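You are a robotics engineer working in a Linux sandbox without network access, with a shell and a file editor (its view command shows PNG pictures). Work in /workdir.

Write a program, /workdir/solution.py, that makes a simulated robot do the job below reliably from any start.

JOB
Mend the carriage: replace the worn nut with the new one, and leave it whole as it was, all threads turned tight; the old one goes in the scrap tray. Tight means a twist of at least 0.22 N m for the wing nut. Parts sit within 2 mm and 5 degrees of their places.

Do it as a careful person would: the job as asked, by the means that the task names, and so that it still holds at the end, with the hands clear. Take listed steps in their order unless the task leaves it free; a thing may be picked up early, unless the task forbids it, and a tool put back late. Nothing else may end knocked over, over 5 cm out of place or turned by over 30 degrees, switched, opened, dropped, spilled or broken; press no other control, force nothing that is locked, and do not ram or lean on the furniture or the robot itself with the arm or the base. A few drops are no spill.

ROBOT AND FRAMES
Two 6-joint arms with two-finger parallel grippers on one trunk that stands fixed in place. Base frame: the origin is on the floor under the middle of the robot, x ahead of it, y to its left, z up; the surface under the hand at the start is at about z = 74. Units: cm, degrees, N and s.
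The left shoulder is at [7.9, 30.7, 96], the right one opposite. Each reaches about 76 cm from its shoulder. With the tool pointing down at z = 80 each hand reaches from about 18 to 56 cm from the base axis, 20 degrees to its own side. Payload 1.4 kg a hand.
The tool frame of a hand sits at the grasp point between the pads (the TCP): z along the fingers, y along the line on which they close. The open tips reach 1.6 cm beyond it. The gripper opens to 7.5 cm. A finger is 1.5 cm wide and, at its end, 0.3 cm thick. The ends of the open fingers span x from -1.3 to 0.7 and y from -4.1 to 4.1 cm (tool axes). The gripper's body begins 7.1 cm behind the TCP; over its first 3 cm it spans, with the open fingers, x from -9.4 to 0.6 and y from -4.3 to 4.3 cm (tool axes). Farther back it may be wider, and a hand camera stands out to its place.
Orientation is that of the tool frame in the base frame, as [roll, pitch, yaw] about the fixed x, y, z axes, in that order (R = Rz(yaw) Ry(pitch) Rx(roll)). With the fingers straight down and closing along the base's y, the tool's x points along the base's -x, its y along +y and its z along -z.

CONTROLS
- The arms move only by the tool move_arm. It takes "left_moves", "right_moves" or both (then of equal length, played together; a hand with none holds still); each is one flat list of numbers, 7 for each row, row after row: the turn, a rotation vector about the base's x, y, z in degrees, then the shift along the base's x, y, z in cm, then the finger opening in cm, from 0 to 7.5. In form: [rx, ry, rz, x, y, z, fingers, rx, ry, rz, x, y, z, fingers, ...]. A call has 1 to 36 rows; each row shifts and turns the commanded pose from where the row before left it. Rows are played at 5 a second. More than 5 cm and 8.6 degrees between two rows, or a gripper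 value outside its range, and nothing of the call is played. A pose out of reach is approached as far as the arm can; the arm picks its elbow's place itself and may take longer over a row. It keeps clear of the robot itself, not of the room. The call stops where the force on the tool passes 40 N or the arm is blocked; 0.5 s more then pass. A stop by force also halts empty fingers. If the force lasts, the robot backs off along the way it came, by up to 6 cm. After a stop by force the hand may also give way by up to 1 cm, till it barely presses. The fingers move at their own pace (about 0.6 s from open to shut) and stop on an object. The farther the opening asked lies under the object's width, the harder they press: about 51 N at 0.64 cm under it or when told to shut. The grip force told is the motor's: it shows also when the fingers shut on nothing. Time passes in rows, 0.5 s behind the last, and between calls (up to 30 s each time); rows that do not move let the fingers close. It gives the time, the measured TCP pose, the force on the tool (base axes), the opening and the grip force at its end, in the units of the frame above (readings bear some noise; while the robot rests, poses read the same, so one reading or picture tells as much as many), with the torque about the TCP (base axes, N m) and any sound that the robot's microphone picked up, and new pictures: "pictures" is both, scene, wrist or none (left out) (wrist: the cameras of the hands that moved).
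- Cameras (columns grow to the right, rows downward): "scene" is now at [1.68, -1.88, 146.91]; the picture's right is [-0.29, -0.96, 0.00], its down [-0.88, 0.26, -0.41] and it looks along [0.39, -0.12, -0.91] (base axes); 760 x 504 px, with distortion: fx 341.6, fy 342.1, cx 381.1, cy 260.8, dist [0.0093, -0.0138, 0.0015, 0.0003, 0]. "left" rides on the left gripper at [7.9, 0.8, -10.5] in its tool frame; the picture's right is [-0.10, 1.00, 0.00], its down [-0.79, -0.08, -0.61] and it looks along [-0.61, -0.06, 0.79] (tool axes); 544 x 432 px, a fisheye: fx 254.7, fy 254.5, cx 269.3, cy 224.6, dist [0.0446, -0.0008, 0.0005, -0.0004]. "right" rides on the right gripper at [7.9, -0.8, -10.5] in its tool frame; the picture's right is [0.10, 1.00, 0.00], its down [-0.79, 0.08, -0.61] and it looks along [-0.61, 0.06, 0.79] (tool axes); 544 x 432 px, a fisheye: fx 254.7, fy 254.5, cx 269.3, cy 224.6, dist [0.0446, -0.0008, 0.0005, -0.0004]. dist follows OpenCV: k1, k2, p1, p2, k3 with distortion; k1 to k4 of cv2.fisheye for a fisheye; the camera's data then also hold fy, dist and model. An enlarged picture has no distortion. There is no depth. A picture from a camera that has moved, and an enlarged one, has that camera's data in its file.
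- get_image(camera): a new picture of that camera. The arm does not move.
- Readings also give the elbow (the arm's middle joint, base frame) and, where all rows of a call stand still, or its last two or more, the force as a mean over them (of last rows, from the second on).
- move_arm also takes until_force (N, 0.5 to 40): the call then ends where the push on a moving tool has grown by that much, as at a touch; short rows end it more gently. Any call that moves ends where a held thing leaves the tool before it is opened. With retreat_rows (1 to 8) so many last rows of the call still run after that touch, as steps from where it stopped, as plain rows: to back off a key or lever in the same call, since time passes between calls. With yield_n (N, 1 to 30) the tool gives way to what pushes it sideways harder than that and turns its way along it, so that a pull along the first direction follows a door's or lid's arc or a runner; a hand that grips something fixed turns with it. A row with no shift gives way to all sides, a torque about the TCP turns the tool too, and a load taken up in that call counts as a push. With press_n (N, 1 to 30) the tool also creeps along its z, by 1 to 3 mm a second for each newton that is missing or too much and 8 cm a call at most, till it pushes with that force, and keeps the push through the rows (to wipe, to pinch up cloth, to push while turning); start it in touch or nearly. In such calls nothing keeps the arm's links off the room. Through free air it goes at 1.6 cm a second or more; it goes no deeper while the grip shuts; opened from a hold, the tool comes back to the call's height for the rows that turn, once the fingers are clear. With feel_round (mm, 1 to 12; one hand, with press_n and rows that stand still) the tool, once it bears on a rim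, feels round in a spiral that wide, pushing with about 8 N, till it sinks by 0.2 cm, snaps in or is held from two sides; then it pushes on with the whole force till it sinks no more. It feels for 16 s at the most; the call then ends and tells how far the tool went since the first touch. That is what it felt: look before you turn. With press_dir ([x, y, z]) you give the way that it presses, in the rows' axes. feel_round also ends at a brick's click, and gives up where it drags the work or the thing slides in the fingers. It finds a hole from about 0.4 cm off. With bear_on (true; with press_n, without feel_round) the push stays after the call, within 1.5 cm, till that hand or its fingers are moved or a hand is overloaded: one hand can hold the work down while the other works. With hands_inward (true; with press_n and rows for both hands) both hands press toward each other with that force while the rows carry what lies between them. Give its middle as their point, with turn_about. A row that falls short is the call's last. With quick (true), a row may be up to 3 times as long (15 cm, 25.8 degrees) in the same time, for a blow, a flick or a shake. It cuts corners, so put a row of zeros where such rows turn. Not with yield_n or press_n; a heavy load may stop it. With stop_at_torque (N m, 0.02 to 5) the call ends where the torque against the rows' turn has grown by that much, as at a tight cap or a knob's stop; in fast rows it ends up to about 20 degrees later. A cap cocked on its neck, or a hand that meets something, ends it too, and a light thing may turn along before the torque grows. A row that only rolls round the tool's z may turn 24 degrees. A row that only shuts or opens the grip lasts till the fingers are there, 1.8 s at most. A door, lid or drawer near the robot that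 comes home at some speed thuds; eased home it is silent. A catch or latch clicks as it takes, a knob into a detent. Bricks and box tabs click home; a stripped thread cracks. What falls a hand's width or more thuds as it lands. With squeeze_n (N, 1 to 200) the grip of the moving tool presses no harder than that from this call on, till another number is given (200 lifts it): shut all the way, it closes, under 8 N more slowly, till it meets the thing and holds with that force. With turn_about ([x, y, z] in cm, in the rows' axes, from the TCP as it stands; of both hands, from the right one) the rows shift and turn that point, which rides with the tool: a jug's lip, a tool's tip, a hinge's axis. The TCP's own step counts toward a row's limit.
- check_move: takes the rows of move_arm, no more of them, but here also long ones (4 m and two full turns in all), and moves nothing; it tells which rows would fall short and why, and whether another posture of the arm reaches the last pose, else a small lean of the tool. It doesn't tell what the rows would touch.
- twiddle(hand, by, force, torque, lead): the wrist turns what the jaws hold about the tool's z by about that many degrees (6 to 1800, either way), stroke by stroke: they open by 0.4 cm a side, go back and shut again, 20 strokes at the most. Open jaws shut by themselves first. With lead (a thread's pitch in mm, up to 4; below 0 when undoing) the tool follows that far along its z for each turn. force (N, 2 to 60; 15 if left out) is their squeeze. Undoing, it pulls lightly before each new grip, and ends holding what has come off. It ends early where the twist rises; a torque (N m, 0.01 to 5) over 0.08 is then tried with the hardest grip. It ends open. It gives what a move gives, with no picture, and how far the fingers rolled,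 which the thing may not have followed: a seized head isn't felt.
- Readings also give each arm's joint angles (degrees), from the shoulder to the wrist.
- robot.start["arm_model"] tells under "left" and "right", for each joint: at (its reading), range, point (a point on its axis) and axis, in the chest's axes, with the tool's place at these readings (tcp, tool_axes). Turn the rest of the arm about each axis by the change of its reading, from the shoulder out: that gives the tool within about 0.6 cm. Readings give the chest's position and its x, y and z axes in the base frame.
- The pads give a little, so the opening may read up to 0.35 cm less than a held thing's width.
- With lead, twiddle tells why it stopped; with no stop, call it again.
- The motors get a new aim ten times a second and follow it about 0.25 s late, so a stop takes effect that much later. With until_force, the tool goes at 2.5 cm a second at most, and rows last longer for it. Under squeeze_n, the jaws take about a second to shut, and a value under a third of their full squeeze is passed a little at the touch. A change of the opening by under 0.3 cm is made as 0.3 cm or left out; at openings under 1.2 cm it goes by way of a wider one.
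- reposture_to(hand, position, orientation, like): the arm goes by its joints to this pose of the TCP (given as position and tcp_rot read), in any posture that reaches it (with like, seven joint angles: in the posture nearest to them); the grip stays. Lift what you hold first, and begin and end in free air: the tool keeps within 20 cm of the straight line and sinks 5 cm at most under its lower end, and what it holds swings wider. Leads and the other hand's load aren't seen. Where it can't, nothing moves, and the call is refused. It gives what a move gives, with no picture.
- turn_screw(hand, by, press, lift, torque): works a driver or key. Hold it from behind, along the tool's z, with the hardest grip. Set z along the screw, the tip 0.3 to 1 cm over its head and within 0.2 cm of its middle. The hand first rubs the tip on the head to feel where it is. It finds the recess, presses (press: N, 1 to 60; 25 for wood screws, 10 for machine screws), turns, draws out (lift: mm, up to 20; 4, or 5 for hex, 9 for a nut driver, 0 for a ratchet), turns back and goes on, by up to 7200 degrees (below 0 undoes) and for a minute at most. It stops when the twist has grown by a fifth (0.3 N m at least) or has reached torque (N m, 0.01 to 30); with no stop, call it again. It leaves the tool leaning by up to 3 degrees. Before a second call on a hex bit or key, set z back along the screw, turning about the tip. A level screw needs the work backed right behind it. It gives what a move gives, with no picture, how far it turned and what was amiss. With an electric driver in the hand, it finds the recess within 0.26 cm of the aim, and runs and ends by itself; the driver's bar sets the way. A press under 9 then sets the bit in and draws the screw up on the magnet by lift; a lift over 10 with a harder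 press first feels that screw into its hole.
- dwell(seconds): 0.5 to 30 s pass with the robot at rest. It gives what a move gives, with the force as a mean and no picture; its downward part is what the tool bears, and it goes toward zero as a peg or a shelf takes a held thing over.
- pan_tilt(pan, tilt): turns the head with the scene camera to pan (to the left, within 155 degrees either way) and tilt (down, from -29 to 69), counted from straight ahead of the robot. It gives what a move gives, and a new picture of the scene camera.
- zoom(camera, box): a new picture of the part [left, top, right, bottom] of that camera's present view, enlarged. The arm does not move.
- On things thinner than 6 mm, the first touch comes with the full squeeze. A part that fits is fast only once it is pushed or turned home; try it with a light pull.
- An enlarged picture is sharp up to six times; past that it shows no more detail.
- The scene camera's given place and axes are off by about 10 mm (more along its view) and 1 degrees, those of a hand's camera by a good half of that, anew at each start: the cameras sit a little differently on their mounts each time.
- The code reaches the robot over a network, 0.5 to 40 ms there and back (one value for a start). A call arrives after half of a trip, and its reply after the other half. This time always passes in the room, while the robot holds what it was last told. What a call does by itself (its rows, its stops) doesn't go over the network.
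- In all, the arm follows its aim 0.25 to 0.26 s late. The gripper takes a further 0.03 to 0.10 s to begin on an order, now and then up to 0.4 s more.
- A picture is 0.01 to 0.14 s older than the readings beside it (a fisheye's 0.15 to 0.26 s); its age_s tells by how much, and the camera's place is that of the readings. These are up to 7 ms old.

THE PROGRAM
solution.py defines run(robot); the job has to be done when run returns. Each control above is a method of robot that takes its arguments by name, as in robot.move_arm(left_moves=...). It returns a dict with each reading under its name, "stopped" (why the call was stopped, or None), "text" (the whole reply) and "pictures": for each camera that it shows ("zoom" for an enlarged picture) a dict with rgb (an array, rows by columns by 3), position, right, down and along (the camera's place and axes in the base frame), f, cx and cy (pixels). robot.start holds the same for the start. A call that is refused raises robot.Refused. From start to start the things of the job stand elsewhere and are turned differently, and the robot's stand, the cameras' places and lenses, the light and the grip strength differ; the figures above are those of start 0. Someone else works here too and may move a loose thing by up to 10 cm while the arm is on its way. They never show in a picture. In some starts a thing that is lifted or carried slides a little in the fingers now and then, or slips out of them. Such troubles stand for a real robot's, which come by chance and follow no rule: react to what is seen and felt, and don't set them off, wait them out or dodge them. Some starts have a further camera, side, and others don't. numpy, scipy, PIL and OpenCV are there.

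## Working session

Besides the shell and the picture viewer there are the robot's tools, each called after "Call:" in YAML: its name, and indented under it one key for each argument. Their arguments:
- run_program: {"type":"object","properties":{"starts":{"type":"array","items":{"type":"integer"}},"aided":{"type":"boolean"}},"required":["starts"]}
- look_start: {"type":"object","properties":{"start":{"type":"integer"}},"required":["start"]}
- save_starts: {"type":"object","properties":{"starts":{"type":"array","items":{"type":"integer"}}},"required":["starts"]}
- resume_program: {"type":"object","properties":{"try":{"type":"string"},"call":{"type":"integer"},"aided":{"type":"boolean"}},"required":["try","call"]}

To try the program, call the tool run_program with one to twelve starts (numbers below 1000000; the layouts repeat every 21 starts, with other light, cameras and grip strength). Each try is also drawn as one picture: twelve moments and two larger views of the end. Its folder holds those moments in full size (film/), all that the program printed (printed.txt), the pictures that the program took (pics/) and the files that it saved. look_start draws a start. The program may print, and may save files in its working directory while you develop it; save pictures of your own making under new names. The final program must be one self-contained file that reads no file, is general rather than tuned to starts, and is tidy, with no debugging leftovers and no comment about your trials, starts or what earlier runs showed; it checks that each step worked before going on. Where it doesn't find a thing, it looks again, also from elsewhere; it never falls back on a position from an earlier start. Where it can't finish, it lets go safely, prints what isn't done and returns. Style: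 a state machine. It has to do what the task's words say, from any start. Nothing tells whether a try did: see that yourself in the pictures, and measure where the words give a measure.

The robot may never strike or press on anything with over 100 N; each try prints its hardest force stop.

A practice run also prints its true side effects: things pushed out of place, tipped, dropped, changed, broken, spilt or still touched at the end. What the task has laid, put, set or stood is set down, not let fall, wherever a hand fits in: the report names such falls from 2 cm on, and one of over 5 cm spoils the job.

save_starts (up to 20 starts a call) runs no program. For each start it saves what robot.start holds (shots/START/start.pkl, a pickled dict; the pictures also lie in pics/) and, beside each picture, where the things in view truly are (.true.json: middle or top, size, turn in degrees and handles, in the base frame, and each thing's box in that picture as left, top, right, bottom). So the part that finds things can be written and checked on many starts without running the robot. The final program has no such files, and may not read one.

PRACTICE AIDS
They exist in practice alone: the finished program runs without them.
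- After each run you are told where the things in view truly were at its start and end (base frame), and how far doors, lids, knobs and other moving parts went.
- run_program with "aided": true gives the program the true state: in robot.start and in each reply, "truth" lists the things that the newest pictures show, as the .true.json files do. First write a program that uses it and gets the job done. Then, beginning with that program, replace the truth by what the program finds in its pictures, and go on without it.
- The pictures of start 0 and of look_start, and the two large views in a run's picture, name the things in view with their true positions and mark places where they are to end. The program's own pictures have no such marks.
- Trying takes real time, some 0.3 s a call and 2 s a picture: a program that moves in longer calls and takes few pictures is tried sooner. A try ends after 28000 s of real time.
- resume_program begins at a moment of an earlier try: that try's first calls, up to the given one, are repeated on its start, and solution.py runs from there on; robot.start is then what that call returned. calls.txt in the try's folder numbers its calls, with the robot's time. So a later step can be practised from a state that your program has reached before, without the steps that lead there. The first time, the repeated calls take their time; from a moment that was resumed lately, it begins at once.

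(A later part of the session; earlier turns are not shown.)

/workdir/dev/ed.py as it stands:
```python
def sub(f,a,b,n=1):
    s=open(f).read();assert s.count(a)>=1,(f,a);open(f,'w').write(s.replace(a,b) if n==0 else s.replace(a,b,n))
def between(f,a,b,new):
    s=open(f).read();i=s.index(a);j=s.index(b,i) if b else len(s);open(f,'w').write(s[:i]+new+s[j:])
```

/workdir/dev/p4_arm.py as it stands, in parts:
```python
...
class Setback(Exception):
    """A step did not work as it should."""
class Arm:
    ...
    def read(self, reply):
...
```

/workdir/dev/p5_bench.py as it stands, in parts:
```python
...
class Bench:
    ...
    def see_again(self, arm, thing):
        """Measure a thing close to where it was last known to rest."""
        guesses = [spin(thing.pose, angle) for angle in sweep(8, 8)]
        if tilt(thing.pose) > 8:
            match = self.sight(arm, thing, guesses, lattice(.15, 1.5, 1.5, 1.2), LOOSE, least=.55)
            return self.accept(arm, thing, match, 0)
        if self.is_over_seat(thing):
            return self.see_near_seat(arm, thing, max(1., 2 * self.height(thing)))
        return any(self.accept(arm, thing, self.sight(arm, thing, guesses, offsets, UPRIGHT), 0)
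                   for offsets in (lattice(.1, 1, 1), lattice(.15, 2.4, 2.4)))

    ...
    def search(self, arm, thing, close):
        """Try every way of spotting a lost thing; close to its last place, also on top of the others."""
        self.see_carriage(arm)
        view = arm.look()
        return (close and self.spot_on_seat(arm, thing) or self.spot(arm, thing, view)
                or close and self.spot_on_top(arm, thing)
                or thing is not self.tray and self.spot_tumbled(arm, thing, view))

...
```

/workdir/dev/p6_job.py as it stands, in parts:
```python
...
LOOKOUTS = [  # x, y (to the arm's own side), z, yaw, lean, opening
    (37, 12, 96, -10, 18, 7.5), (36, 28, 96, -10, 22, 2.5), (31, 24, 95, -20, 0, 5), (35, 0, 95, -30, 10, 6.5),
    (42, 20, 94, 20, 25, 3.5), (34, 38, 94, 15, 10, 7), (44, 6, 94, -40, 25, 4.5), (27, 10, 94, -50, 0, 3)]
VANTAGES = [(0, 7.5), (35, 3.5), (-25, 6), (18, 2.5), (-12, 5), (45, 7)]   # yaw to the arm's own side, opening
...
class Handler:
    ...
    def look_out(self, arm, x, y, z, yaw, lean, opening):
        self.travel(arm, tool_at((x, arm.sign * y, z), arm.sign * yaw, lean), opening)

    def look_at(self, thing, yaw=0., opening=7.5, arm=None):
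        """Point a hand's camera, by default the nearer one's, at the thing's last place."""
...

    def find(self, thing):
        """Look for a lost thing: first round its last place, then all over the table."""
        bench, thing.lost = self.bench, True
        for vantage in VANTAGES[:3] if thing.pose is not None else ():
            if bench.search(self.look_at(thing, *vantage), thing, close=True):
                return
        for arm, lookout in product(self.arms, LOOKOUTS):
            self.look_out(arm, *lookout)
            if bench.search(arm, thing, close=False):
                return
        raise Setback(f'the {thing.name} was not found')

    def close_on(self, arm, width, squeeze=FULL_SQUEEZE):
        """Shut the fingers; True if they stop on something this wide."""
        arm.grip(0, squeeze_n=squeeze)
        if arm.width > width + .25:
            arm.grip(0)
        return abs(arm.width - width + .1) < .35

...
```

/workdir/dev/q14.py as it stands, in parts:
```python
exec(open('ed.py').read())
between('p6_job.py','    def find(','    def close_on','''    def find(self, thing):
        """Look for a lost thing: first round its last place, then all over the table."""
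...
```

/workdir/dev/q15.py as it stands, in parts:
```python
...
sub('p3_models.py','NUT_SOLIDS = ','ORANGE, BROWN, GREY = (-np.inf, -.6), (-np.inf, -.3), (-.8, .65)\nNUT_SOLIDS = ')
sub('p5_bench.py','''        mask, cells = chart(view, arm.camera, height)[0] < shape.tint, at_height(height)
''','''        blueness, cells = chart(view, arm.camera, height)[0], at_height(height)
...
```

```bash
cd /workdir/dev && cat p3_models.py p4_arm.py; cat x2.py x4.py x5.py build.py
```

```text
# ---------------------------------------------------------------- shapes

def finger_edges(width):
    """The fingers' outer edges and ends as the hand's camera sees them."""
    edges = []
    for s in (-1, 1):
        for sections in (((1.35, .33), (-.6, .668)), ((-1.2, .792), (-3.5, 1.735))):
            ends = [(.62 - .006 * z, s * (width / 2 + thick), z) for z, thick in sections]
            edges.append(line(*ends[::-s], DARK, 10))
        y = s * (width / 2 + .19)
        edges.append(line((.61, y + .04, 1.6), (.61, y - .04, 1.6), DARK, 3))
    return np.vstack(edges)


FINGER = [(1.6, -.4, .3), (-.85, -2.8, .7), (-3.5, -7, 1.8), (-4.5, -9.4, 4)]  # z, back edge's x, thickness


def hand_solids(width, grow=.2):
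    fingers = [hull([(x, s * (width / 2 + y), z) for z, back, thick in FINGER[i:i + 2]
                     for x in (.65, back) for y in (0, thick)], grow) for s in (-1, 1) for i in range(3)]
    return fingers + [hull(list(product((-9.4, .8), (-8, 8), (-4.5, -12))))]


def hand_points(width):
    """Points on the underside of the hand and its camera; the first four are the fingertips."""
    fingers = [(x, s * (width / 2 + thick), z) for z, back, thick in FINGER for x in (.6, back) for s in (-1, 1)]
    body = product((.6, -4.4, -9.6), (-3, 0, 3), [-5.5])
    camera = product((2, 5, 7.5, 9.5), (-1.5, 1.5), [-10.8])
    return np.array([*fingers, *body, *camera])


@dataclass
class Grip:
    opening: float
    width: float
    height: float            # along the thing's own z
    yaw: float = None        # None for a round thing


@dataclass
class Shape:
    """A kind of thing, in a frame on its underside with y along its length."""
    edges: callable          # eye -> edge samples
    solids: list             # prisms that cover it
    size: tuple              # half width, half length, height
    tint: tuple              # range of its blueness, the table's being 1
    area: float              # of its patch of colour from above
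    grip: Grip = None
    side_grip: Grip = None   # for when it has tumbled
    least: float = .72       # share of its edges that a match must have


SINK = .06          # solids end this far under a top, so as not to hide its edges


def block(a, b, r, z0, z1, centre=(0, 0)):
    return prism(rounded(a + .08, b + .08, r, centre=centre), z0, z1 - SINK)


STUDS = (-6.4, 6.4)
PITCH = .125        # of the studs' thread
THREAD = .7         # height over the plate at which a wing nut comes off its thread
PLATE_SEAT, NUT_SEAT, WING_SEAT, STUD_TOP, TRAY_FLOOR = 4., 3.2, 4.8, 5.93, .4

BASE_RIM = rounded(4.99, 10.48, 0, .4)
SCREW_RIMS = np.vstack([circle(.5, (x, y), 12) for x in (-3.895, 3.895) for y in (-9.39, 9.39)])
BOSS_RIM, LOBE_RIM = rounded(2.9, 3.39, .5), rounded(1.59, 7.99, .8)
BODY_RIM = np.r_[BOSS_RIM[(np.abs(BOSS_RIM[:, 0]) > 1.8)], LOBE_RIM[np.abs(LOBE_RIM[:, 1]) > 3.6]]
POCKET_RIM = rounded(2.275, 2.575, 0)
BODY = [block(2.9, 3.4, .5, 1.2, 4), block(1.6, 8, .8, 1.2, 4)] + [block(.4, .4, .4, 4, STUD_TOP, (0, y)) for y in STUDS]
PLATE_RIM = rounded(2.5, 8, .9)
WING = [(.64, .4), (.82, .38), (1.3, .6), (1.58, .85), (1.795, 1.15), (1.905, 1.8), (1.742, 2.115), (1.55, 2.19),
        (1.098, 2.19), (.642, 1.17)]
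WING_SPAN = 3.8
WING_PARTS = [np.array([(x, s * r, z) for r, z in WING for x in (-.19, .19)]) for s in (-1, 1)]
WING_PARTS.append(lathe((.72, 0), (.853, .13), (.853, 1.075)))
WING_HULLS = [hull(part, -.02) for part in WING_PARTS]
FLANGE_RIM = np.array([(2.19 * np.sign(x), y, np.sign(x), 0) if abs(x) > 2.19 else (x, y, nx, ny)
                       for x, y, nx, ny in circle(2.485, count=60)])
BARREL = lathe((1.8, .8), (1.8, 3.88), (1.65, 4))
BARREL_HULL = [hull(BARREL, -.02)]
NUT_PARTS = [BARREL, slab(FLANGE_RIM, 0, .8)]
NUT_HULLS = [hull(part, -.02) for part in NUT_PARTS]
FITTED_PARTS = [block(1.8, 1.8, 1.8, 4, 7.2), block(2.55, 8, .9, 4, 4.8)] \
    + [block(.9, 1.9, .9, 4.8, 7, (0, y)) for y in STUDS]
TRAY_CORNERS = slab(rounded(6, 6.5, 1), 0, 2.8)


def bare_carriage_edges(eye):
    edges = np.r_[rim(BASE_RIM[~facing(BASE_RIM, eye)], 1.16, NOT_BLUE), rim(SCREW_RIMS, 1.25, DARK),
                  rim(BODY_RIM, 3.98, LIGHT), rim(POCKET_RIM, 3.98, DARK)]
    return unhidden(edges, eye, BODY)


def whole_carriage_edges(eye, plate=shift(z=PLATE_SEAT)):
    outline = plate_edges(eye)
    outline[:, :3] = carry(plate, outline[:, :3])
    return unhidden(np.r_[bare_carriage_edges(eye), outline], eye, FITTED_PARTS)


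def plate_edges(eye):
    return rim(PLATE_RIM, .755, WARM)


def wing_nut_edges(eye):
    top = circle(.845, count=40)
    rings = [rim(top[facing(top, eye)], 1.07, LIGHT), rim(circle(.43), 1.07, DARK)]
    return unhidden(np.vstack([silhouette(part, eye, ANY, .12) for part in WING_PARTS] + rings), eye, WING_HULLS)


def ring_edges(z):
    return np.r_[rim(circle(1.66), z + 4.01, RED), rim(circle(1.14), z + 4.01, -RED)]


def barrel_edges(eye):
    edges = silhouette(BARREL, eye, ANY, .25)
    return edges[edges[:, 2] > 1.2]


def tumbled_nut_edges(eye):
    bores = [rim(circle(1.), z, ANY) for z in (0, 4)]
    return unhidden(np.vstack([silhouette(part, eye, ANY, .25) for part in NUT_PARTS] + bores), eye, NUT_HULLS)


def shows_top(eye):
    return eye[2] > 4 + .15 * norm(eye[:2])


def worn_nut_edges(eye):
    if not shows_top(eye):
        return tumbled_nut_edges(eye)
    sides = barrel_edges(eye)
    return np.r_[sides[sides[:, 2] < 3.8], ring_edges(0)]


def new_nut_edges(eye):
    if not shows_top(eye):
        return tumbled_nut_edges(eye)
    top, bore, near = circle(1.8, count=40), circle(1.), facing(FLANGE_RIM, eye)
    flange = np.r_[rim(FLANGE_RIM[near], .8, BRIGHT_RED), rim(FLANGE_RIM[~near], .8, WARM)]
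    return np.r_[barrel_edges(eye), unhidden(flange, eye, BARREL_HULL),
                 rim(top[facing(top, eye)], 3.88, ANY), rim(bore[~facing(bore, eye)], 3.85, ANY)]


def tray_edges(eye):
    return silhouette(TRAY_CORNERS, eye, WARM, .4)


ORANGE, BROWN, GREY = (-np.inf, -.6), (-np.inf, -.3), (-.8, .65)
NUT_SOLIDS = [block(2.2, 2.5, 2, 0, .8), block(1.8, 1.8, 1.8, .8, 4)]
TRAY_SOLIDS = [block(6, 6.5, 0, 0, TRAY_FLOOR)] + [block(.15, 6.5, 0, 0, 2.8, (x, 0)) for x in (-5.85, 5.85)] \
    + [block(6, .15, 0, 0, 2.8, (0, y)) for y in (-6.35, 6.35)]
WHOLE_CARRIAGE = Shape(whole_carriage_edges, BODY + [block(5, 10.5, 0, 0, 1.2)], (5, 10.5, 6), ORANGE, 85)
BARE_CARRIAGE = Shape(bare_carriage_edges, WHOLE_CARRIAGE.solids, (5, 10.5, 6), GREY, 210)
PLATE = Shape(plate_edges, [block(2.5, 8, .9, 0, .8)], (2.5, 8, .8), ORANGE, 70, Grip(6.6, 5., .2, 90.))
WING_NUT = Shape(wing_nut_edges, [block(.85, .85, .85, 0, 1.1), block(.2, 1.9, .2, .4, 2.2)], (.85, 1.9, 2.2),
                 GREY, 4, Grip(5.4, 1.7, .3, 90.), Grip(5.4, WING_SPAN, 1.6, 0.), .6)
WORN_NUT = Shape(worn_nut_edges, NUT_SOLIDS, (2.5, 2.5, 4), BROWN, 24, Grip(5.2, 3.6, 1.8), Grip(6.4, 3.6, 2.8))
NEW_NUT = replace(WORN_NUT, edges=new_nut_edges, tint=ORANGE)
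TRAY = Shape(tray_edges, TRAY_SOLIDS, (6, 6.5, 2.8), ORANGE, 170)


# ---------------------------------------------------------------- one arm

class Setback(Exception):
    """A step did not work as it should."""


class Arm:
    """An arm, its camera, and a Kalman filter for how far the true hand is from the read one.

    The filter's state is: joint offsets, joint play, a twist of the base and a twist of the tool.
    """
    SPREAD = np.r_[1.5, 2, 2.5, 2.5, 2.5, 3, .25, .4, .5, .5, .5, .4, .3, .3, 4, 4, 4, 1, .6, .6, .6, .15, .1, .2]
    FRICTION = np.array([1.5, 1.5, 1.5, .25, .25, 0])

    def __init__(self, robot, side):
        start = robot.start
        self.robot, self.side = robot, side
        self.sign = 1 if side == 'left' else -1
        self.chain = Chain(start['arm_model'][side], np.array(start['chest position']))
        self.state = np.zeros(24)
        self.cov = np.diag(self.SPREAD ** 2)
        self.q = self.chain.home
        self.read(start)
        self.aim, self.opening = self.reading, min(self.width, 7.5)
        picture = start['pictures'][side]
        self.lens = View(picture)
        axes = rot(rotvec(np.c_[picture['right'], picture['down'], picture['along']]))
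        self.mount = inv(self.reading) @ pose(picture['position'], axes)
        self.mount_doubt = spread(.7, .7, .7, .8, .8, .8)
        self.load, self.withdrawn, self.swinging, self.sightings, self.calibrations = None, False, False, 0, 0

    def read(self, reply):
        key = self.side + '_'
        roll, pitch, yaw = reply[key + 'tcp_rot']
        self.reading = pose(reply[key + 'position']) @ turn(z=yaw) @ turn(y=pitch) @ turn(x=roll)
        q = self.chain.inverse(self.reading, np.array(reply[key + 'joint angles'])[Chain.MOVING])[0]
        kept = np.exp(-np.abs(q - self.q).max() / 60)
        fade = np.r_[np.ones(6), np.full(6, kept), np.ones(12)]
        self.state = self.state * fade
        self.cov = self.cov * np.outer(fade, fade) + np.diag((1 - fade ** 2) * self.SPREAD ** 2)
        self.q, self.width, self.torque = q, reply[key + 'grip_width'], np.array(reply[key + 'torque'])
        self.hand = self.predict(self.state)
        self.reply = reply  # DEV

    def predict(self, x):
        return twist(x[12:18]) @ self.chain.forward(self.q + x[:6] + x[6:12])[0] @ twist(x[18:])

    @property
    def camera(self):
        return self.hand @ self.mount

    @property
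    def holds(self):
        return self.load is not None and abs(self.width - self.load.gap) < .7

    def learn(self, known, match, loose=False):
        """Take in a sighting of a thing at a known pose; of a loose thing, only its height and tilt count."""
        free = 100. if loose else 0.
        noise = inv(match.information + 1e-3 * np.eye(6)) + spread(.1, .1, .1, .01, .01, .01)
        noise += spread(loose * .5, loose * .5, free, free, free, loose * .08)

        def error(x):
            return untwist(inv(match.M) @ inv(self.predict(x) @ self.mount) @ known)

        x = self.state
        for _ in range(2):
            e = error(x)
            J = np.stack([error(x + 1e-2 * d) - e for d in np.eye(24)], 1) * 1e2
            gain = self.cov @ J.T @ inv(J @ self.cov @ J.T + noise)
            x = self.state - gain @ (e + J @ (self.state - x))
        self.state, self.cov = x, self.cov - gain @ J @ self.cov
        self.hand = self.predict(x)
        self.sightings += not loose

    def joints_for(self, H, near):
        x = self.state
        return self.chain.inverse(inv(twist(x[12:18])) @ H @ inv(twist(x[18:])), near, x[:6] + x[6:12])

    def slack(self, H, near):
        """Joint readings for H, and the degrees that they keep from their limits; negative out of reach."""
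        q, miss = self.joints_for(H, near)
        return q, -miss if miss > .02 else min((q - self.chain.low).min(), (self.chain.high - q).min())

    def send(self, rows, **options):
        moves = [float(v) for row in rows for v in row]
        reply = self.robot.move_arm(**{self.side + '_moves': moves}, pictures='none', **options)
        self.read(reply)
        for row in rows:
            self.aim = stepped(self.aim, row[:6])
        self.opening, self.withdrawn, self.swinging = rows[-1][6], False, True
        if reply['stopped'] or 'out of reach' in reply['text']:
            self.aim = self.reading
            if reply['stopped'] or np.array(rows)[:, :6].any():
                raise Setback(f"the {self.side} arm was stopped: {reply['stopped'] or 'out of reach'}")

    @property
    def lag(self):
        """How far friction and load keep the hand from its commanded pose."""
        return step_to(self.aim, self.reading)

    @property
    def lasting_lag(self):
        """The part of the lag that is too large to be friction, and so will stay during a longer move."""
        return self.lag - np.clip(self.lag, -self.FRICTION, self.FRICTION)

    def follow(self, poses, lag, opening=None, step=4.8, swing=8.4, **options):
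        """Move through true poses, allowing for this lag."""
        opening = self.opening if opening is None else opening
        rows, q, at = [], self.q, self.aim
        for H in poses:
            q = self.joints_for(H, q)[0]
            goal = self.chain.forward(self.chain.inverse(stepped(self.chain.forward(q)[0], -lag), q)[0])[0]
            change = step_to(at, goal)
            count = int(max(norm(change[:3]) / swing, norm(change[3:]) / step)) + 1
            rows += [np.r_[change / count, opening]] * count
            at = goal
        for i in range(0, len(rows), 36):
            self.send(rows[i:i + 36], **options)

    def glide(self, goal):
        """A short move that starts and ends gently, so that the soft arm does not swing."""
        count = 4 + int(1.3 * norm(self.miss(goal)[3:]))
        eased = np.sin(np.linspace(0, np.pi / 2, count + 1)[1:]) ** 2
        self.follow([blend(self.hand, goal, u) for u in eased], self.lag)

    def nudge(self, *changes):
        """One small turn and shift of the commanded pose for each row."""
        self.follow([stepped(self.hand, change) for change in np.cumsum(changes, axis=0)], self.lag)

    def lift(self, height):
        self.glide(shift(z=height) @ self.hand)

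    def grip(self, opening, **options):
        self.send([np.r_[np.zeros(6), opening]], **options)

    def miss(self, H):
        return step_to(self.hand, H)

    def settle(self, H, across=.1, up=.12, tries=6):
        """Work the joints' friction out of the hand's pose."""
        for _ in range(tries):
            miss = self.miss(H)
            if norm(miss[3:5]) < across and abs(miss[5]) < up and norm(miss[:3]) < 8 * across:
                return
            self.nudge(*[np.clip(miss * [.7, .7, .7, .8, .8, 1], -1, 1) / 4] * 4)

    def creep(self, H, step, give):
        """Go straight up or down to H, steering against drift, until the hand is held back by `give` cm."""
        way, steered, held = np.sign(self.miss(H)[5]), np.zeros(5), 0.
        for _ in range(40):
            miss = self.miss(H)
            if way * miss[5] < .05 or held > give:
                return
            steer = np.clip(steered + np.clip(.6 * miss[:5], -step, step), -.7 * give, .7 * give) - steered
            stride = np.clip(way * miss[5], step / 2, step)
            self.nudge(*[np.r_[steer, way * stride] / 3] * 3)
            steered, held = steered + steer, max(0, held + stride - 2 * way * (miss[5] - self.miss(H)[5]))

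    def ease_off(self, lag):
        """Take back a downward push until only this much of it is left."""
        if self.lag[5] > lag + .2:
            self.nudge(*[np.r_[np.zeros(5), self.lag[5] - lag] / 4] * 4)

    def steady(self):
        """Pictures are older than readings, so the arm has to have been at rest for a moment."""
        if self.swinging:
            self.read(self.robot.dwell(seconds=.5))
            self.swinging = False

    def zoom(self, points, margin=15):
        """An enlarged picture of the given true points."""
        self.steady()
        uv = self.lens.project(carry(inv(self.camera), points))
        low, high = np.clip([uv.min(0) - margin, uv.max(0) + margin], 0, self.lens.size)
        half = np.clip((high - low).max() / 2, 50, 170)
        middle = np.clip((low + high) / 2, half, self.lens.size - half)
        box = [int(v) for v in np.r_[middle - half, middle + half]]
        return View(self.robot.zoom(camera=self.side, box=box)['pictures']['zoom'])

    def look(self):
        self.steady()
        return View(self.robot.get_image(camera=self.side)['pictures'][self.side])

    def calibrate(self):
        """Find where the camera truly sits from its picture of the fingers."""
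        edges = finger_edges(self.width)
        view, guess = self.zoom(carry(self.hand, edges[:, :3]), 35), inv(self.mount)
        for start in scan(view, [guess], lattice(.15, 1.5, 1.5, 2.4), lambda eye: edges, 4):
            match = fit(view, guess, lambda eye: edges, self.mount_doubt, (8, 5, 3, 3), start=start)
            if match.share > .7:
                self.mount, self.mount_doubt = inv(match.M), inv(inv(self.mount_doubt) + match.information)
                self.calibrations += 1
MAXSET[0]=4

def drops(job,which,count,tip=0,seed=0):
    rng=np.random.default_rng(seed+int(time.time()*1000)%100000);b=job.bench
    for k in range(count):
        thing=which(b)
        try:
            plan=job.plan(thing,flat(thing.pose,thing.pose[2,3]),thing is not b.plate) 
            if not plan: print('no plan');break
            job.pick(thing,plan);arm=plan.arm
            C=b.carriage.pose
            for _ in range(200):
                p=carry(C,(rng.uniform(-9,1),rng.uniform(-12,12),0)) if not tip else np.array([rng.uniform(34,40),rng.uniform(-12,12),TABLE])
                M=pose(p)@turn(z=heading(thing.pose)+rng.uniform(-25,25))
                H=M@inv(thing.offset)
                if tip: H=spin(H,-yaw_of(H)+rng.uniform(-60,60));H=pose(H[:3,3])@H@inv(pose(H[:3,3])) if 0 else H@turn(y=-tip)
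                X=np.r_[carry(H,hand_points(arm.width)),carry(H@thing.offset,lattice(1,*thing.shape.size[:2]))]
                H=shift(z=(b.heights(X,2.,thing)+1.4+rng.uniform(0,1.5)-X[:,2]).max())@H
                if arm.slack(H,arm.q)[1]>6: break
            job.travel(arm,H)
            print(f'DROP {k} {thing.name} at call {DR[0].n} from',dp(inv(C)@thing.pose))
            thing.lay(thing.pose);thing.lost=True
            arm.grip(7.5)
            for attempt in range(3):
                try: job.recover();break
                except Setback as e: print('  setback in recover',e,DR[0].n)
            else: break
            print('  recovered at',DR[0].n,dp(thing.pose),dtruth(thing.name,thing.pose))
        except Setback as e:
            print('  setback',e,DR[0].n)
            job.recover()
    raise SystemError('stop')
Job.seat_new_nut=lambda job: drops(job,lambda b:b.wings[1],8,tip=35)
import sys,re
parts=''.join(open(f'/workdir/dev/{p}.py').read() for p in('p1_geom','p2_vision','p3_models','p4_arm','p5_bench','p6_job','p7_states'))
if sys.argv[1:2]==['final']:
    out=''.join(l for l in parts.splitlines(True) if '# DEV' not in l)
else:
    out=parts+open('/workdir/dev/dbg.py').read()
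    for a in sys.argv[1:]:
        if a.endswith('.py'): out+=open('/workdir/dev/'+a).read()
        else: r,n=a.split(':');out+=f'RESUME=({r!r},{n})\n'
    out+=open('/workdir/dev/tail.py').read()
open('/workdir/solution.py','w').write(out);compile(out,'solution.py','exec')
```

```bash
cd /workdir/dev && cat s.sh dbg.py tail.py; ls /workdir/runs | tail -12; grep -n "wing" /workdir/runs/037*/detail.txt | cut -c1-170 | head -80
```

```text
#!/bin/bash
# s.sh RUN from to : detail lines between call numbers
awk -v a=$2 -v b=$3 '{if(match($0,/\[[0-9]+\]/)){n=substr($0,RSTART+1,RLENGTH-2)+0} if(n>=a&&n<=b)print}' ../runs/$1/detail.txt | grep -v "^ *File\|^    [a-z]*[_.(= ].*(\|Traceback\|^ *[~^]\|^$\|run_path" | cut -c1-${4:-170}


import pickle, time, os, traceback, sys
from PIL import Image
np.set_printoptions(precision=2, suppress=True, linewidth=190)
SIGHTS=[];RESUME=None;DR=[None]
class Rec:
    def __init__(s,robot):
        s.r=robot;s.start=robot.start;s.Refused=robot.Refused;s.log=[];s.n=0;s.last=robot.start;s.truth={};s.npic=0;s.base=0
        s.keep('start',{},robot.start)
    def keep(s,name,kw,r):
        c=dict(r);c['pictures']={k:{a:b for a,b in p.items() if a!='rgb'} for k,p in (r.get('pictures') or {}).items()}
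        s.log.append((name,kw,c));s.t=r.get('time_s',getattr(s,'__dict__').get('t',0))
        if r.get('truth'): s.truth=r['truth']
        for l in r['text'].split('\n'):
            if name=='move_arm' and not l.startswith(('left','right','chest','head','time','truth')): log('   #',s.n,l[:200])
    def __getattr__(s,name):
        def call(**kw):
            r=getattr(s.r,name)(**kw);s.n+=1;s.keep(name,kw,r);return r
        return call
    def save(s):
        pickle.dump(s.log,open('log.pkl','wb'));pickle.dump(SIGHTS,open('sights.pkl','wb'))
def dtruth(name,near=None):
    T=[t for t in DR[0].truth if t['name']==name and 'centre' in t] if DR[0] else []
    if near is not None: T=sorted(T,key=lambda t:norm(np.array(t['centre'][:2])-near[:2,3]))[:1]
    return [(t['centre'],t['yaw'],t['tilt']) for t in T]
def dp(M): return f"{M[:3,3]} h{heading(M):.1f} t{tilt(M):.1f}"
def dsight(bench,arm,thing,guesses,offsets,doubt,view,best):
    if not DR[0]: return
    n=DR[0].n
    SIGHTS.append(dict(n=n,side=arm.side,thing=bench.things.index(thing),guesses=guesses,offsets=offsets,doubt=doubt,hand=arm.hand,mount=arm.mount,width=arm.width,
        poses=[None if t.lost else t.pose for t in bench.things],bare=cshape(bench),M=best and best.M,count=best and best.count,share=best and best.share,held=thing.holder is not None))
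    if not best.count: log(f'  [{n}] {thing.name}: nothing');return
    W=arm.camera@best.M;C=bench.carriage.pose
    if thing is bench.carriage and C is not None:
        d=untwist(inv(C)@W)
        if best.share<.85 or norm(d[3:])>.25 or best.count<45: log(f'  [{n}] {arm.side[0]} carriage {best.count} {best.share:.2f} off {d}')
    else: log(f"  [{n}] {arm.side[0]} {thing.name} {best.count} {best.share:.2f} {dp(W if C is None else inv(C)@W)}",f"held, slid {untwist(inv(thing.pose)@W)}" if thing.holder else '',dtruth(thing.name,W))
def cshape(b):
    sh=b.carriage.shape
    return True if sh is BARE_CARRIAGE else False if sh is WHOLE_CARRIAGE else sh.edges.keywords['plate']
def setshape(b,c): b.carriage.shape=BARE_CARRIAGE if c is True else WHOLE_CARRIAGE if c is False else replace(BARE_CARRIAGE,edges=partial(whole_carriage_edges,plate=c))
def dplan(thing,plan): log('PLAN',thing.name,plan and (round(float(plan.cost),2),plan.arm.side,plan.lean,round(plan.yaw),dp(plan.goal)))
def dwindow(w): log('WINDOW',w.arm.side,w.lean,w.low,w.high)
def dstroke(t): log(f"    grip yaw {t.yaw:.0f} {'tips' if t.by_tips else 'hub'} w {t.arm.width} h {t.height:.3f} lag {t.lag[3:]} t {DR[0].t}")
def dtug(arm,before): log(f'    [{DR[0].n}] tug {arm.hand[2,3]-before[2,3]:.2f} F',arm.reply[arm.side+'_wrist_force'])
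def dtwists(t,tw): log('    twists',round(t.yaw),t.arm.width,' '.join(f'{x*100:.0f}' for x in tw))
def dinsert(bench,arm,thing,goal): log(f'  [{DR[0].n}] INSERT',thing.name,untwist(inv(goal)@thing.pose),'lag',(arm.reading-arm.aim)[:3,3],'F',arm.reply[arm.side+'_wrist_force'],dtruth(thing.name,thing.pose))
MAXSET=[12]
def dsetback(job,n):
    log('  TB',' < '.join(f.name for f in traceback.extract_tb(sys.exc_info()[2])[::-1]));print('  at call',DR[0].n)
    if n>=MAXSET[0]: raise SystemError('stop')
def log(*a):
    with open('detail.txt','a') as f: _print(*a,file=f)
_print=print
def print(*a): log(*a);_print(*a)
def dstate(job,state):
    r=DR[0];log('STATE',state,'call',r.n+getattr(r,'base',0),'t',r.t,'cpu',round(time.process_time()))
    b=job.bench
    D=dict(state=state,arms=[{k:v for k,v in a.__dict__.items() if k not in('robot','chain','lens','load','reply')} for a in job.arms],things=[(t.rest,t.lost) for t in b.things],
        job={k:v for k,v in job.__dict__.items() if k not in('arms','bench')},maps=(b.free,b.white,b.leaflet),bare=cshape(b),start=r.start)
    pickle.dump(D,open(f'state_{r.n+getattr(r,"base",0)}.pkl','wb'))
def dresume(job,state):
    if not RESUME: return job,state
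    D=DR[0].D
    for a,d in zip(job.arms,D['arms']): a.__dict__.update(d)
    b=job.bench;job.__dict__.update(D['job'])
    for t,(rest,lost) in zip(b.things,D['things']): t.rest,t.lost=rest,lost
    b.free,b.white,b.leaflet=D['maps']
    setshape(b,D['bare'])
    return job,D['state']
def dextra(job): pass


_run=run
def run(robot):
    r=DR[0]=Rec(robot)
    if RESUME:
        r.D=pickle.load(open(f'/workdir/runs/{RESUME[0]}/state_{RESUME[1]}.pkl','rb'));r.start=r.D['start'];r.base=RESUME[1]
    try: _run(r)
    except SystemError: print('STOPPED')
    except Exception: print(traceback.format_exc()[-900:])
    finally: r.save()
032_start194
032_start195
032_start198
032_start200
032_start203
032_start204
032_start206
033_start192
034_start192
035_start192
036_start192
037_start192
3:  [6] l wing nut 103 0.79 [-3.94 17.09  0.01] h-112.2 t0.5  [([44.6, 14.1, 75.1], -22.0, 0)]
4:  [9] l wing nut 98 0.74 [-3.98 17.08 -0.05] h-113.0 t0.5  [([44.6, 14.1, 75.1], -22.0, 0)]
5:  [15] l wing nut 78 0.84 [-4.09 17.15  0.73] h-113.2 t0.3 held, slid [ 0.19 -0.33 -0.29 -0.01 -0.07  0.04] [([44.5, 14.1, 75.8], -23.0, 0)]
6:DROP 0 wing nut at call 17 from [-8.47  8.75  3.57] h-110.7 t34.5
7:  [25] l wing nut 29 0.21 [-0.   6.4  4.9] h61.9 t0.5  [([41.3, 9.2, 74.7], -16.0, 119)]
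8:  [25] l wing nut 32 0.26 [-0.16  6.48  4.63] h62.0 t0.1  [([41.3, 9.2, 74.7], -16.0, 119)]
9:  [26] l wing nut 45 0.34 [-6.84 12.23  0.16] h-132.4 t0.2  [([41.3, 9.2, 74.7], -16.0, 119)]
10:  [27] l wing nut 45 0.34 [-9.45 -0.23  0.78] h-175.6 t8.3  [([41.3, 9.2, 74.7], -16.0, 119)]
11:  [28] l wing nut 53 0.43 [-4.26  1.58  1.11] h-155.9 t5.2  [([41.3, 9.2, 74.7], -16.0, 119)]
12:  [29] l wing nut 59 0.44 [-0.89  1.25  3.93] h-91.4 t2.3  [([41.3, 9.2, 74.7], -16.0, 119)]
13:  [30] l wing nut 74 0.63 [-7.46 11.27  1.26] h-103.3 t115.1  [([41.3, 9.2, 74.7], -16.0, 119)]
14:PLAN wing nut (-78.0, 'left', 48, -108, '[33.84 13.84 76.24] h45.0 t150.0')
15:  [34] l wing nut 76 0.54 [-7.75 10.79  0.92] h-107.0 t109.9  [([41.3, 9.2, 74.7], -16.0, 119)]
16:  setback in recover the wing nut is not where it was 34
17:  [41] l wing nut 35 0.26 [-0.    6.4   4.92] h56.8 t0.3  [([41.3, 9.2, 74.7], -16.0, 119)]
18:  [41] l wing nut 37 0.31 [-0.16  6.47  4.61] h55.5 t0.1  [([41.3, 9.2, 74.7], -16.0, 119)]
19:  [42] l wing nut 43 0.33 [-7.88 12.69 -0.18] h-132.7 t0.2  [([41.3, 9.2, 74.7], -16.0, 119)]
20:  [43] l wing nut 38 0.32 [-13.19   0.58   0.51] h-31.8 t1.9  [([41.3, 9.2, 74.7], -16.0, 119)]
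21:  [44] l wing nut 50 0.38 [-4.04  1.71  1.08] h-160.4 t3.7  [([41.3, 9.2, 74.7], -16.0, 119)]
22:  [45] l wing nut 66 0.53 [-1.5   7.71  4.18] h-135.9 t0.9  [([41.3, 9.2, 74.7], -16.0, 119)]
23:  [46] l wing nut 99 0.81 [-7.44 11.27  1.29] h-106.9 t119.7  [([41.3, 9.2, 74.7], -16.0, 119)]
24:PLAN wing nut (-78.0, 'left', 48, -107, '[33.84 13.84 76.24] h45.0 t150.0')
25:  [50] l wing nut 69 0.49 [-7.69 10.86  0.94] h-107.4 t110.1  [([41.3, 9.2, 74.7], -16.0, 119)]
26:  setback in recover the wing nut is not where it was 50
27:  [57] l wing nut 38 0.28 [-0.01  6.39  4.91] h56.5 t0.4  [([41.3, 9.2, 74.7], -16.0, 119)]
28:  [57] l wing nut 38 0.31 [-0.16  6.48  4.59] h55.7 t0.2  [([41.3, 9.2, 74.7], -16.0, 119)]
29:  [58] l wing nut 41 0.32 [-7.82 12.69 -0.41] h-144.8 t0.2  [([41.3, 9.2, 74.7], -16.0, 119)]
30:  [59] l wing nut 48 0.37 [-10.12   8.1    0.66] h-172.6 t3.8  [([41.3, 9.2, 74.7], -16.0, 119)]
31:  [60] l wing nut 47 0.39 [-4.26  1.59  1.09] h-164.6 t6.2  [([41.3, 9.2, 74.7], -16.0, 119)]
32:  [61] l wing nut 80 0.62 [-1.67  7.68  4.04] h-132.8 t1.0  [([41.3, 9.2, 74.7], -16.0, 119)]
33:  [62] l wing nut 84 0.70 [-7.36 11.24  1.04] h-104.8 t115.6  [([41.3, 9.2, 74.7], -16.0, 119)]
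34:PLAN wing nut (-78.0, 'left', 48, -108, '[33.84 13.84 76.24] h45.0 t150.0')
35:  [66] l wing nut 96 0.64 [-7.52 11.21  1.18] h-105.4 t119.1  [([41.3, 9.2, 74.7], -16.0, 119)]
36:  [69] l wing nut 89 0.62 [-7.57 11.11  1.17] h-105.4 t119.6  [([41.3, 9.2, 74.7], -16.0, 119)]
37:  [75] l wing nut 73 0.58 [-7.75 11.04  1.76] h-102.6 t118.6 held, slid [-0.41  1.    1.93 -0.1  -0.01 -0.14] [([41.1, 9.2, 75.3], -16.0, 118)]
38:  [76] l wing nut 73 0.58 [-7.75 11.03  1.76] h-102.6 t118.6 held, slid [-0.4   1.06  1.98 -0.11 -0.01 -0.15] [([41.1, 9.2, 75.3], -16.0, 118)]
40:  [91] l wing nut 108 0.82 [-13.66  17.44  -0.15] h52.3 t0.3  [([34.8, 14.5, 75.1], 142.0, 0)]
42:  [94] l wing nut 110 0.83 [-13.78  17.53  -0.01] h52.8 t0.5  [([34.8, 14.5, 75.1], 142.0, 0)]
43:  [97] l wing nut 104 0.79 [-13.86  17.53  -0.06] h51.9 t0.4  [([34.8, 14.5, 75.1], 142.0, 0)]
44:  [103] l wing nut 85 0.91 [-14.    17.76   0.6 ] h52.6 t0.5 held, slid [-0.01 -0.48  0.32  0.02  0.04  0.03] [([34.6, 14.6, 75.6], 142.0, 1)]
45:DROP 1 wing nut at call 105 from [-12.36  -4.7    4.47] h44.2 t35.3
46:  [114] r wing nut 109 0.96 [-12.1   -4.76   0.12] h44.4 t2.9  [([36.5, -7.8, 75.1], 133.0, 0)]
49:  [120] l wing nut 83 0.73 [-12.05  -4.69   0.09] h42.2 t1.4  [([36.5, -7.8, 75.1], 133.0, 0)]
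50:  [123] l wing nut 79 0.73 [-12.01  -4.76   0.05] h42.2 t0.5  [([36.5, -7.8, 75.1], 133.0, 0)]
51:  [131] l wing nut 77 0.83 [-11.95  -4.78   0.82] h43.0 t0.7 held, slid [-0.23  0.21  0.92  0.01 -0.03 -0.01] [([36.5, -7.8, 75.8], 133.0, 0)]
52:DROP 2 wing nut at call 133 from [-12.33  -5.8    4.37] h40.3 t34.9
53:  [142] r wing nut 58 0.45 [-11.14  -4.11   0.66] h106.4 t6.9  [([37.4, -6.6, 74.8], 162.0, 90)]
54:  [143] r wing nut 70 0.55 [-4.18  0.85  1.38] h-25.4 t2.5  [([37.4, -6.6, 74.8], 162.0, 90)]
55:  [148] r wing nut 63 0.48 [-12.02  -3.6    0.77] h58.7 t3.1  [([37.4, -6.6, 74.8], 162.0, 90)]
56:  [149] r wing nut 67 0.51 [-4.16  1.13  1.26] h-26.0 t0.5  [([37.4, -6.6, 74.8], 162.0, 90)]
57:  [154] r wing nut 56 0.44 [-11.06  -4.14   0.8 ] h108.2 t2.1  [([37.4, -6.6, 74.8], 162.0, 90)]
58:  [155] r wing nut 69 0.54 [-3.85  1.11  1.29] h-29.5 t1.0  [([37.4, -6.6, 74.8], 162.0, 90)]
59:  [161] l wing nut 27 0.18 [  2.03 -27.91   0.15] h-50.3 t0.4  [([49.3, -20.2, 75.1], -168.0, 0)]
60:  [162] l wing nut 40 0.36 [  1.16 -27.86   2.41] h107.1 t149.7  [([49.3, -20.2, 75.1], -168.0, 0)]
61:  [166] l wing nut 74 0.51 [ -0.29 -15.33  -0.03] h-19.2 t0.6  [([49.3, -20.2, 75.1], -168.0, 0)]
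62:  [167] l wing nut 35 0.36 [ 3.98 25.82 -0.  ] h72.3 t0.2  [([37.4, -6.6, 74.8], 162.0, 90)]
63:  [168] l wing nut 70 0.63 [ -0.59 -13.61   1.06] h4.0 t57.2  [([49.3, -20.2, 75.1], -168.0, 0)]
64:PLAN wing nut (-60.0, 'right', -18, -39, '[ 33.1  -17.77  76.26] h-30.0 t138.0')
66:  [174] r wing nut 23 0.20 [ -0.1  -15.04   2.39] h5.8 t63.8  [([49.3, -20.2, 75.1], -168.0, 0)]
67:  setback in recover the wing nut is not where it was 174
68:  [181] r wing nut 11 0.65 [ 1.94 -4.34  1.25] h-49.0 t2.2  [([49.3, -20.2, 75.1], -168.0, 0)]
69:  [182] r wing nut 38 0.31 [-1.19 -7.55  3.97] h-39.1 t5.2  [([49.3, -20.2, 75.1], -168.0, 0)]
70:  [187] r wing nut 11 0.44 [ 1.83 -4.67  1.34] h-50.8 t0.6  [([49.3, -20.2, 75.1], -168.0, 0)]
71:  [188] r wing nut 44 0.33 [-1.2  -7.33  4.03] h66.4 t3.6  [([49.3, -20.2, 75.1], -168.0, 0)]
72:  [193] r wing nut 27 0.30 [-0.11 -7.99  1.21] h-90.5 t1.7  [([49.3, -20.2, 75.1], -168.0, 0)]
73:  [194] r wing nut 24 0.44 [ 2.11 -2.63  3.91] h-23.6 t1.9  [([37.4, -6.6, 74.8], 162.0, 90)]
74:  [200] l wing nut 33 0.22 [  2.14 -27.91   0.16] h-86.7 t0.3  [([49.3, -20.2, 75.1], -168.0, 0)]
75:  [201] l wing nut 39 0.34 [  2.53 -27.22   2.88] h-47.1 t148.3  [([49.3, -20.2, 75.1], -168.0, 0)]
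76:  [208] l wing nut 55 0.64 [ -3.72 -33.81   0.01] h11.0 t0.4  [([49.3, -20.2, 75.1], -168.0, 0)]
78:  [213] r wing nut 13 0.17 [ -2.85 -34.84  -0.02] h19.4 t0.4  [([49.3, -20.2, 75.1], -168.0, 0)]
79:  [214] r wing nut 11 0.14 [ -2.85 -35.29  -0.03] h21.1 t0.3  [([49.3, -20.2, 75.1], -168.0, 0)]
80:  setback the wing nut is not where it was 214
82:  [221] r wing nut 16 0.36 [ -3.36 -38.37   0.24] h2.6 t2.8  [([49.3, -20.2, 75.1], -168.0, 0)]
83:  [222] r wing nut 58 0.45 [ -3.64 -35.35   2.58] h-76.3 t1.0  [([49.3, -20.2, 75.1], -168.0, 0)]
84:  [226] r wing nut 41 0.51 [ -2.91 -39.49   0.54] h34.3 t4.1  [([49.3, -20.2, 75.1], -168.0, 0)]
85:  [227] r wing nut 74 0.53 [ -3.25 -30.37   2.61] h-42.9 t1.0  [([49.3, -20.2, 75.1], -168.0, 0)]
87:  [232] r wing nut 53 0.35 [ 3.66 20.23  0.11] h92.1 t0.8  [([37.4, -6.6, 74.8], 162.0, 90)]
88:  [233] r wing nut 39 0.57 [ -3.14 -36.95   0.46] h14.8 t7.7  [([49.3, -20.2, 75.1], -168.0, 0)]
89:  [234] r wing nut 62 0.47 [ -3.06 -30.59   2.81] h-55.9 t1.9  [([49.3, -20.2, 75.1], -168.0, 0)]
90:  [235] r wing nut 47 0.51 [ 4.26 16.45  2.39] h33.5 t123.0  [([37.4, -6.6, 74.8], 162.0, 90)]
```

```bash
cd /workdir/dev && cat t4.py && python3 t4.py 037_start192:34 037_start192:50 037_start192:66 037_start192:46 037_start192:168 037_start192:208
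```

```text
# t4.py RUN:n[:k] ...  redo sightings offline with the current code and show overlays
exec(open('lib.py').read())
import sys
LOGS={}
def starter(run,log):
    if os.path.exists('/workdir/runs/'+run+'/state_0.pkl'): return Fake(log)
    class R: start=pickle.load(open(sorted(glob.glob('/workdir/runs/*_'+run.split('_')[1]+'/state_0.pkl'))[-1],'rb'))['start']
    return R
def rebuild(run,n,k=-1):
    if run not in LOGS: LOGS[run]=(getlog(run),pickle.load(open(f'/workdir/runs/{run}/sights.pkl','rb')))
    log,S=LOGS[run];s=[s for s in S if s['n']==n][k]
    a=Arm(starter(run,log),s['side']);a.hand,a.mount,a.width=s['hand'],s['mount'],s['width']
    b=Bench();setshape(b,s['bare'])
    for t,p in zip(b.things,s['poses']):
        if p is not None: t.lay(p)
    t=b.things[s['thing']]
    if s['held']: t.holder,t.offset,a.load=a,inv(a.hand)@t.rest,t
    v=View(pic(log[n][2]['pictures']['zoom']));a.zoom=lambda *x:v
    return b,a,t,s,v,log
LAST=[None]
def dsight(bench,arm,thing,guesses,offsets,doubt,view,best): LAST[0]=best
def label(im,text): cv2.putText(im,text,(5,20),0,.6,(255,255,0),2);return im
if __name__=='__main__':
    ims=[]
    for arg in sys.argv[1:]:
        run,*n=arg.split(':');b,a,t,s,v,log=rebuild(run,*map(int,n))
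        b.sight(a,t,s['guesses'],s['offsets'],s['doubt'],v);m=LAST[0]
        ims.append(label(overlay(m) if hasattr(m,'debug') else v.rgb.astype(np.uint8),f'{arg} {m and m.count} {m and m.share:.2f}'))
    sheet(ims,3)
```

View /workdir/pics/m.png

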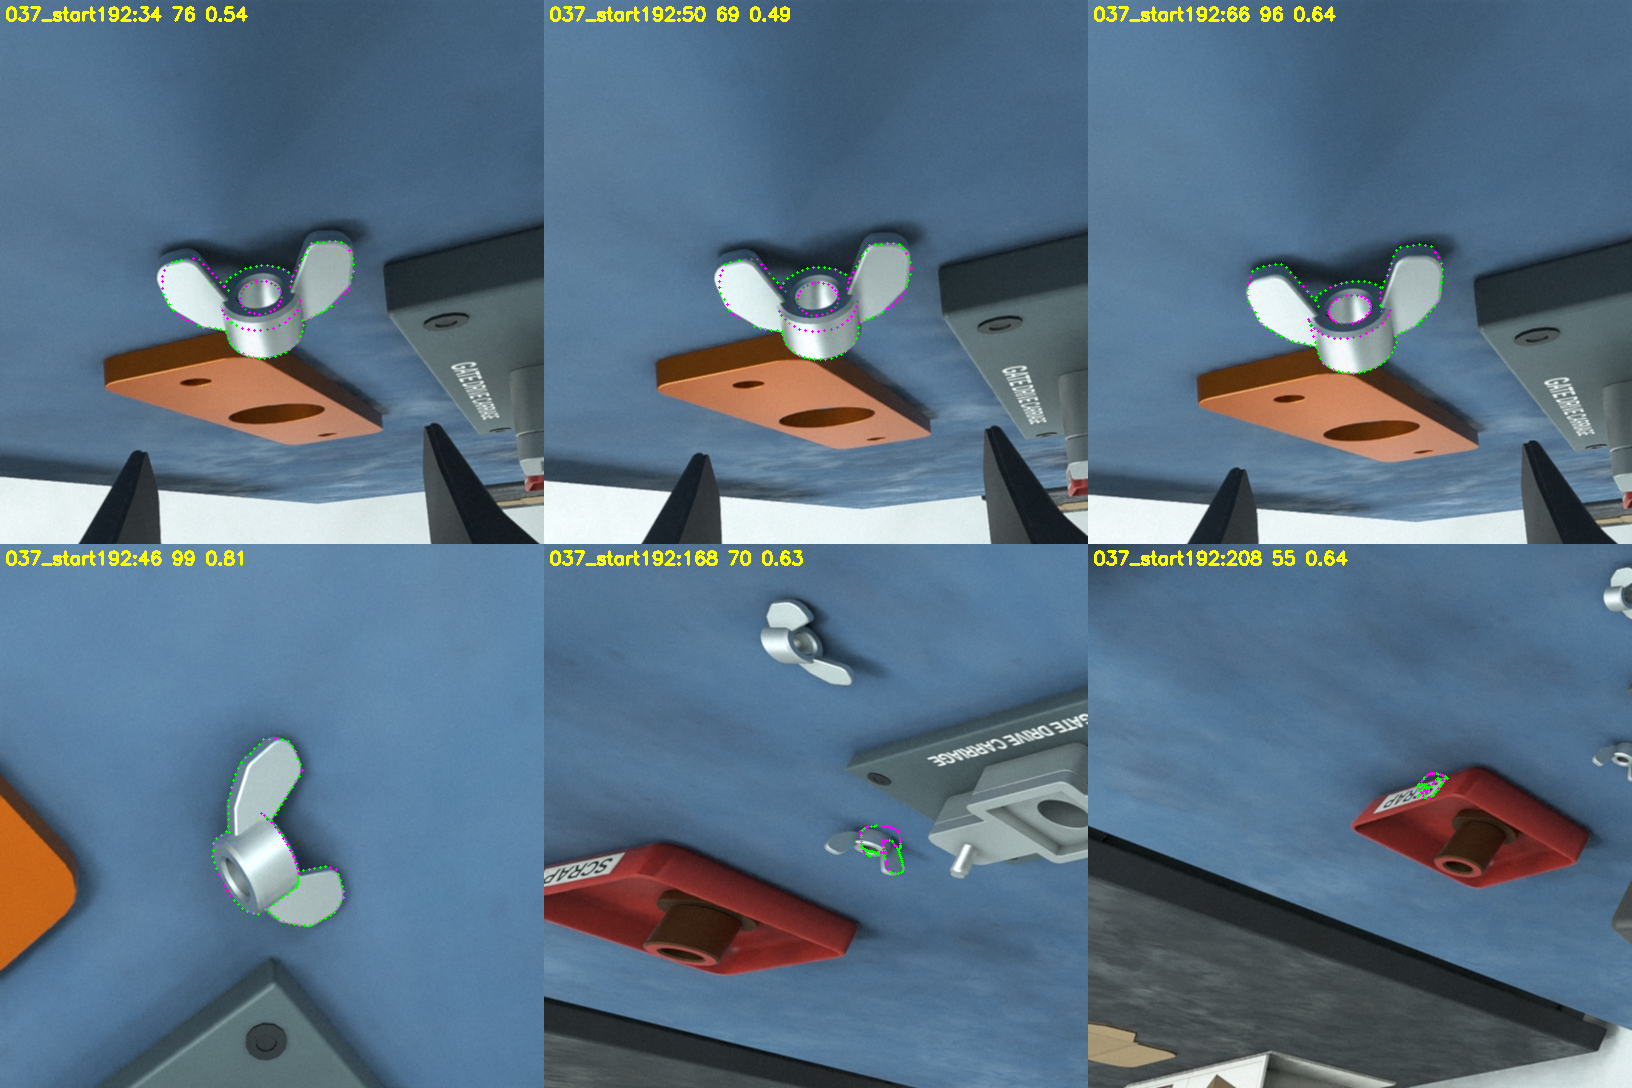

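```bash
cd /workdir/dev && cat > q16.py <<'EOF'
exec(open('ed.py').read())
between('p6_job.py','    def find(self, thing):','    def close_on(', '''    def find_near(self, thing):
        thing.lost = True
        return any(self.bench.search(self.look_at(thing, *vantage), thing, close=True) for vantage in VANTAGES[:3])

    def find(self, thing):
        """Look for a lost thing: round its last place, then all over the table, where a close look has to agree."""
        last = thing.pose
        if last is not None and self.find_near(thing):
            return
        for arm, lookout in product(self.arms, LOOKOUTS):
            self.look_out(arm, *lookout)
            if self.bench.search(arm, thing, close=False) and self.find_near(thing):
                return
            thing.rest = last
        raise Setback(f'the {thing.name} was not found')

''')
sub('p5_bench.py','LOOSE, least=.55)','LOOSE, least=.45)')
EOF
cat ed.py; python3 q16.py && grep -n "def find_near" -A 22 p6_job.py && python3 build.py x4.py x5.py 032_start192:401
```

```text
def sub(f,a,b,n=1):
    s=open(f).read();assert s.count(a)>=1,(f,a);open(f,'w').write(s.replace(a,b) if n==0 else s.replace(a,b,n))
def between(f,a,b,new):
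    s=open(f).read();i=s.index(a);j=s.index(b,i) if b else len(s);open(f,'w').write(s[:i]+new+s[j:])
152:    def find_near(self, thing):
153-        thing.lost = True
154-        return any(self.bench.search(self.look_at(thing, *vantage), thing, close=True) for vantage in VANTAGES[:3])
155-
156-    def find(self, thing):
157-        """Look for a lost thing: round its last place, then all over the table, where a close look has to agree."""
158-        last = thing.pose
159-        if last is not None and self.find_near(thing):
160-            return
161-        for arm, lookout in product(self.arms, LOOKOUTS):
162-            self.look_out(arm, *lookout)
163-            if self.bench.search(arm, thing, close=False) and self.find_near(thing):
164-                return
165-            thing.rest = last
166-        raise Setback(f'the {thing.name} was not found')
167-
168-    def close_on(self, arm, width, squeeze=FULL_SQUEEZE):
169-        """Shut the fingers; True if they stop on something this wide."""
170-        arm.grip(0, squeeze_n=squeeze)
171-        if arm.width > width + .25:
172-            arm.grip(0)
173-        return abs(arm.width - width + .1) < .35
174-
```

Call:
resume_program:
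  try: "032_start192"
  call: 401
  aided: true

```text
start 192: the program ran to its end; ended at 786 s after 103 calls; force stops 0; side effects: none; picture: runs/038_start192/film.png
truly, at the start (base frame, cm): new nut middle [52.7, 20.8, 76.0], turned -151.0 degrees; keeper plate middle [48.5, -3.0, 78.4], turned -90.0 degrees; wing nut middle [48.5, 3.4, 79.9], turned -90.0 degrees; wing nut middle [48.5, -9.4, 79.9], turned -90.0 degrees; worn nut middle [48.5, -3.0, 79.2], turned -90.0 degrees; scrap tray top [51.0, -39.0, 74.4], turned -93.0 degrees; scrap tray middle [51.0, -39.0, 75.4], turned -93.0 degrees
truly, at the end (base frame, cm): new nut middle [52.7, 20.8, 76.0], turned -151.0 degrees; keeper plate middle [37.0, -2.4, 74.4], turned -90.0 degrees; wing nut middle [41.6, -3.5, 74.8], turned 55.0 degrees; wing nut middle [49.3, -20.2, 75.1], turned -168.0 degrees; worn nut middle [51.5, -39.1, 76.4], turned -122.0 degrees; scrap tray top [51.0, -39.0, 74.4], turned -93.0 degrees; leaflet middle [73.8, 8.9, 87.3], turned -107.0 degrees; scrap tray middle [51.0, -39.0, 75.4], turned -93.0 degrees
DROP 0 wing nut at call 18 from [-13.14   2.4    4.6 ] h-131.6 t34.8
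  recovered at 27 [34.91 -1.07 74.66] h-134.9 t0.0 [([35.3, -0.6, 75.9], -45.0, 0)]
DROP 1 wing nut at call 44 from [-9.21  0.47  3.91] h-54.6 t34.7
  setback in recover the wing nut lies on its side 101
  setback in recover the wing nut lies on its side 102
  setback in recover the wing nut lies on its side 103
STOPPED
```

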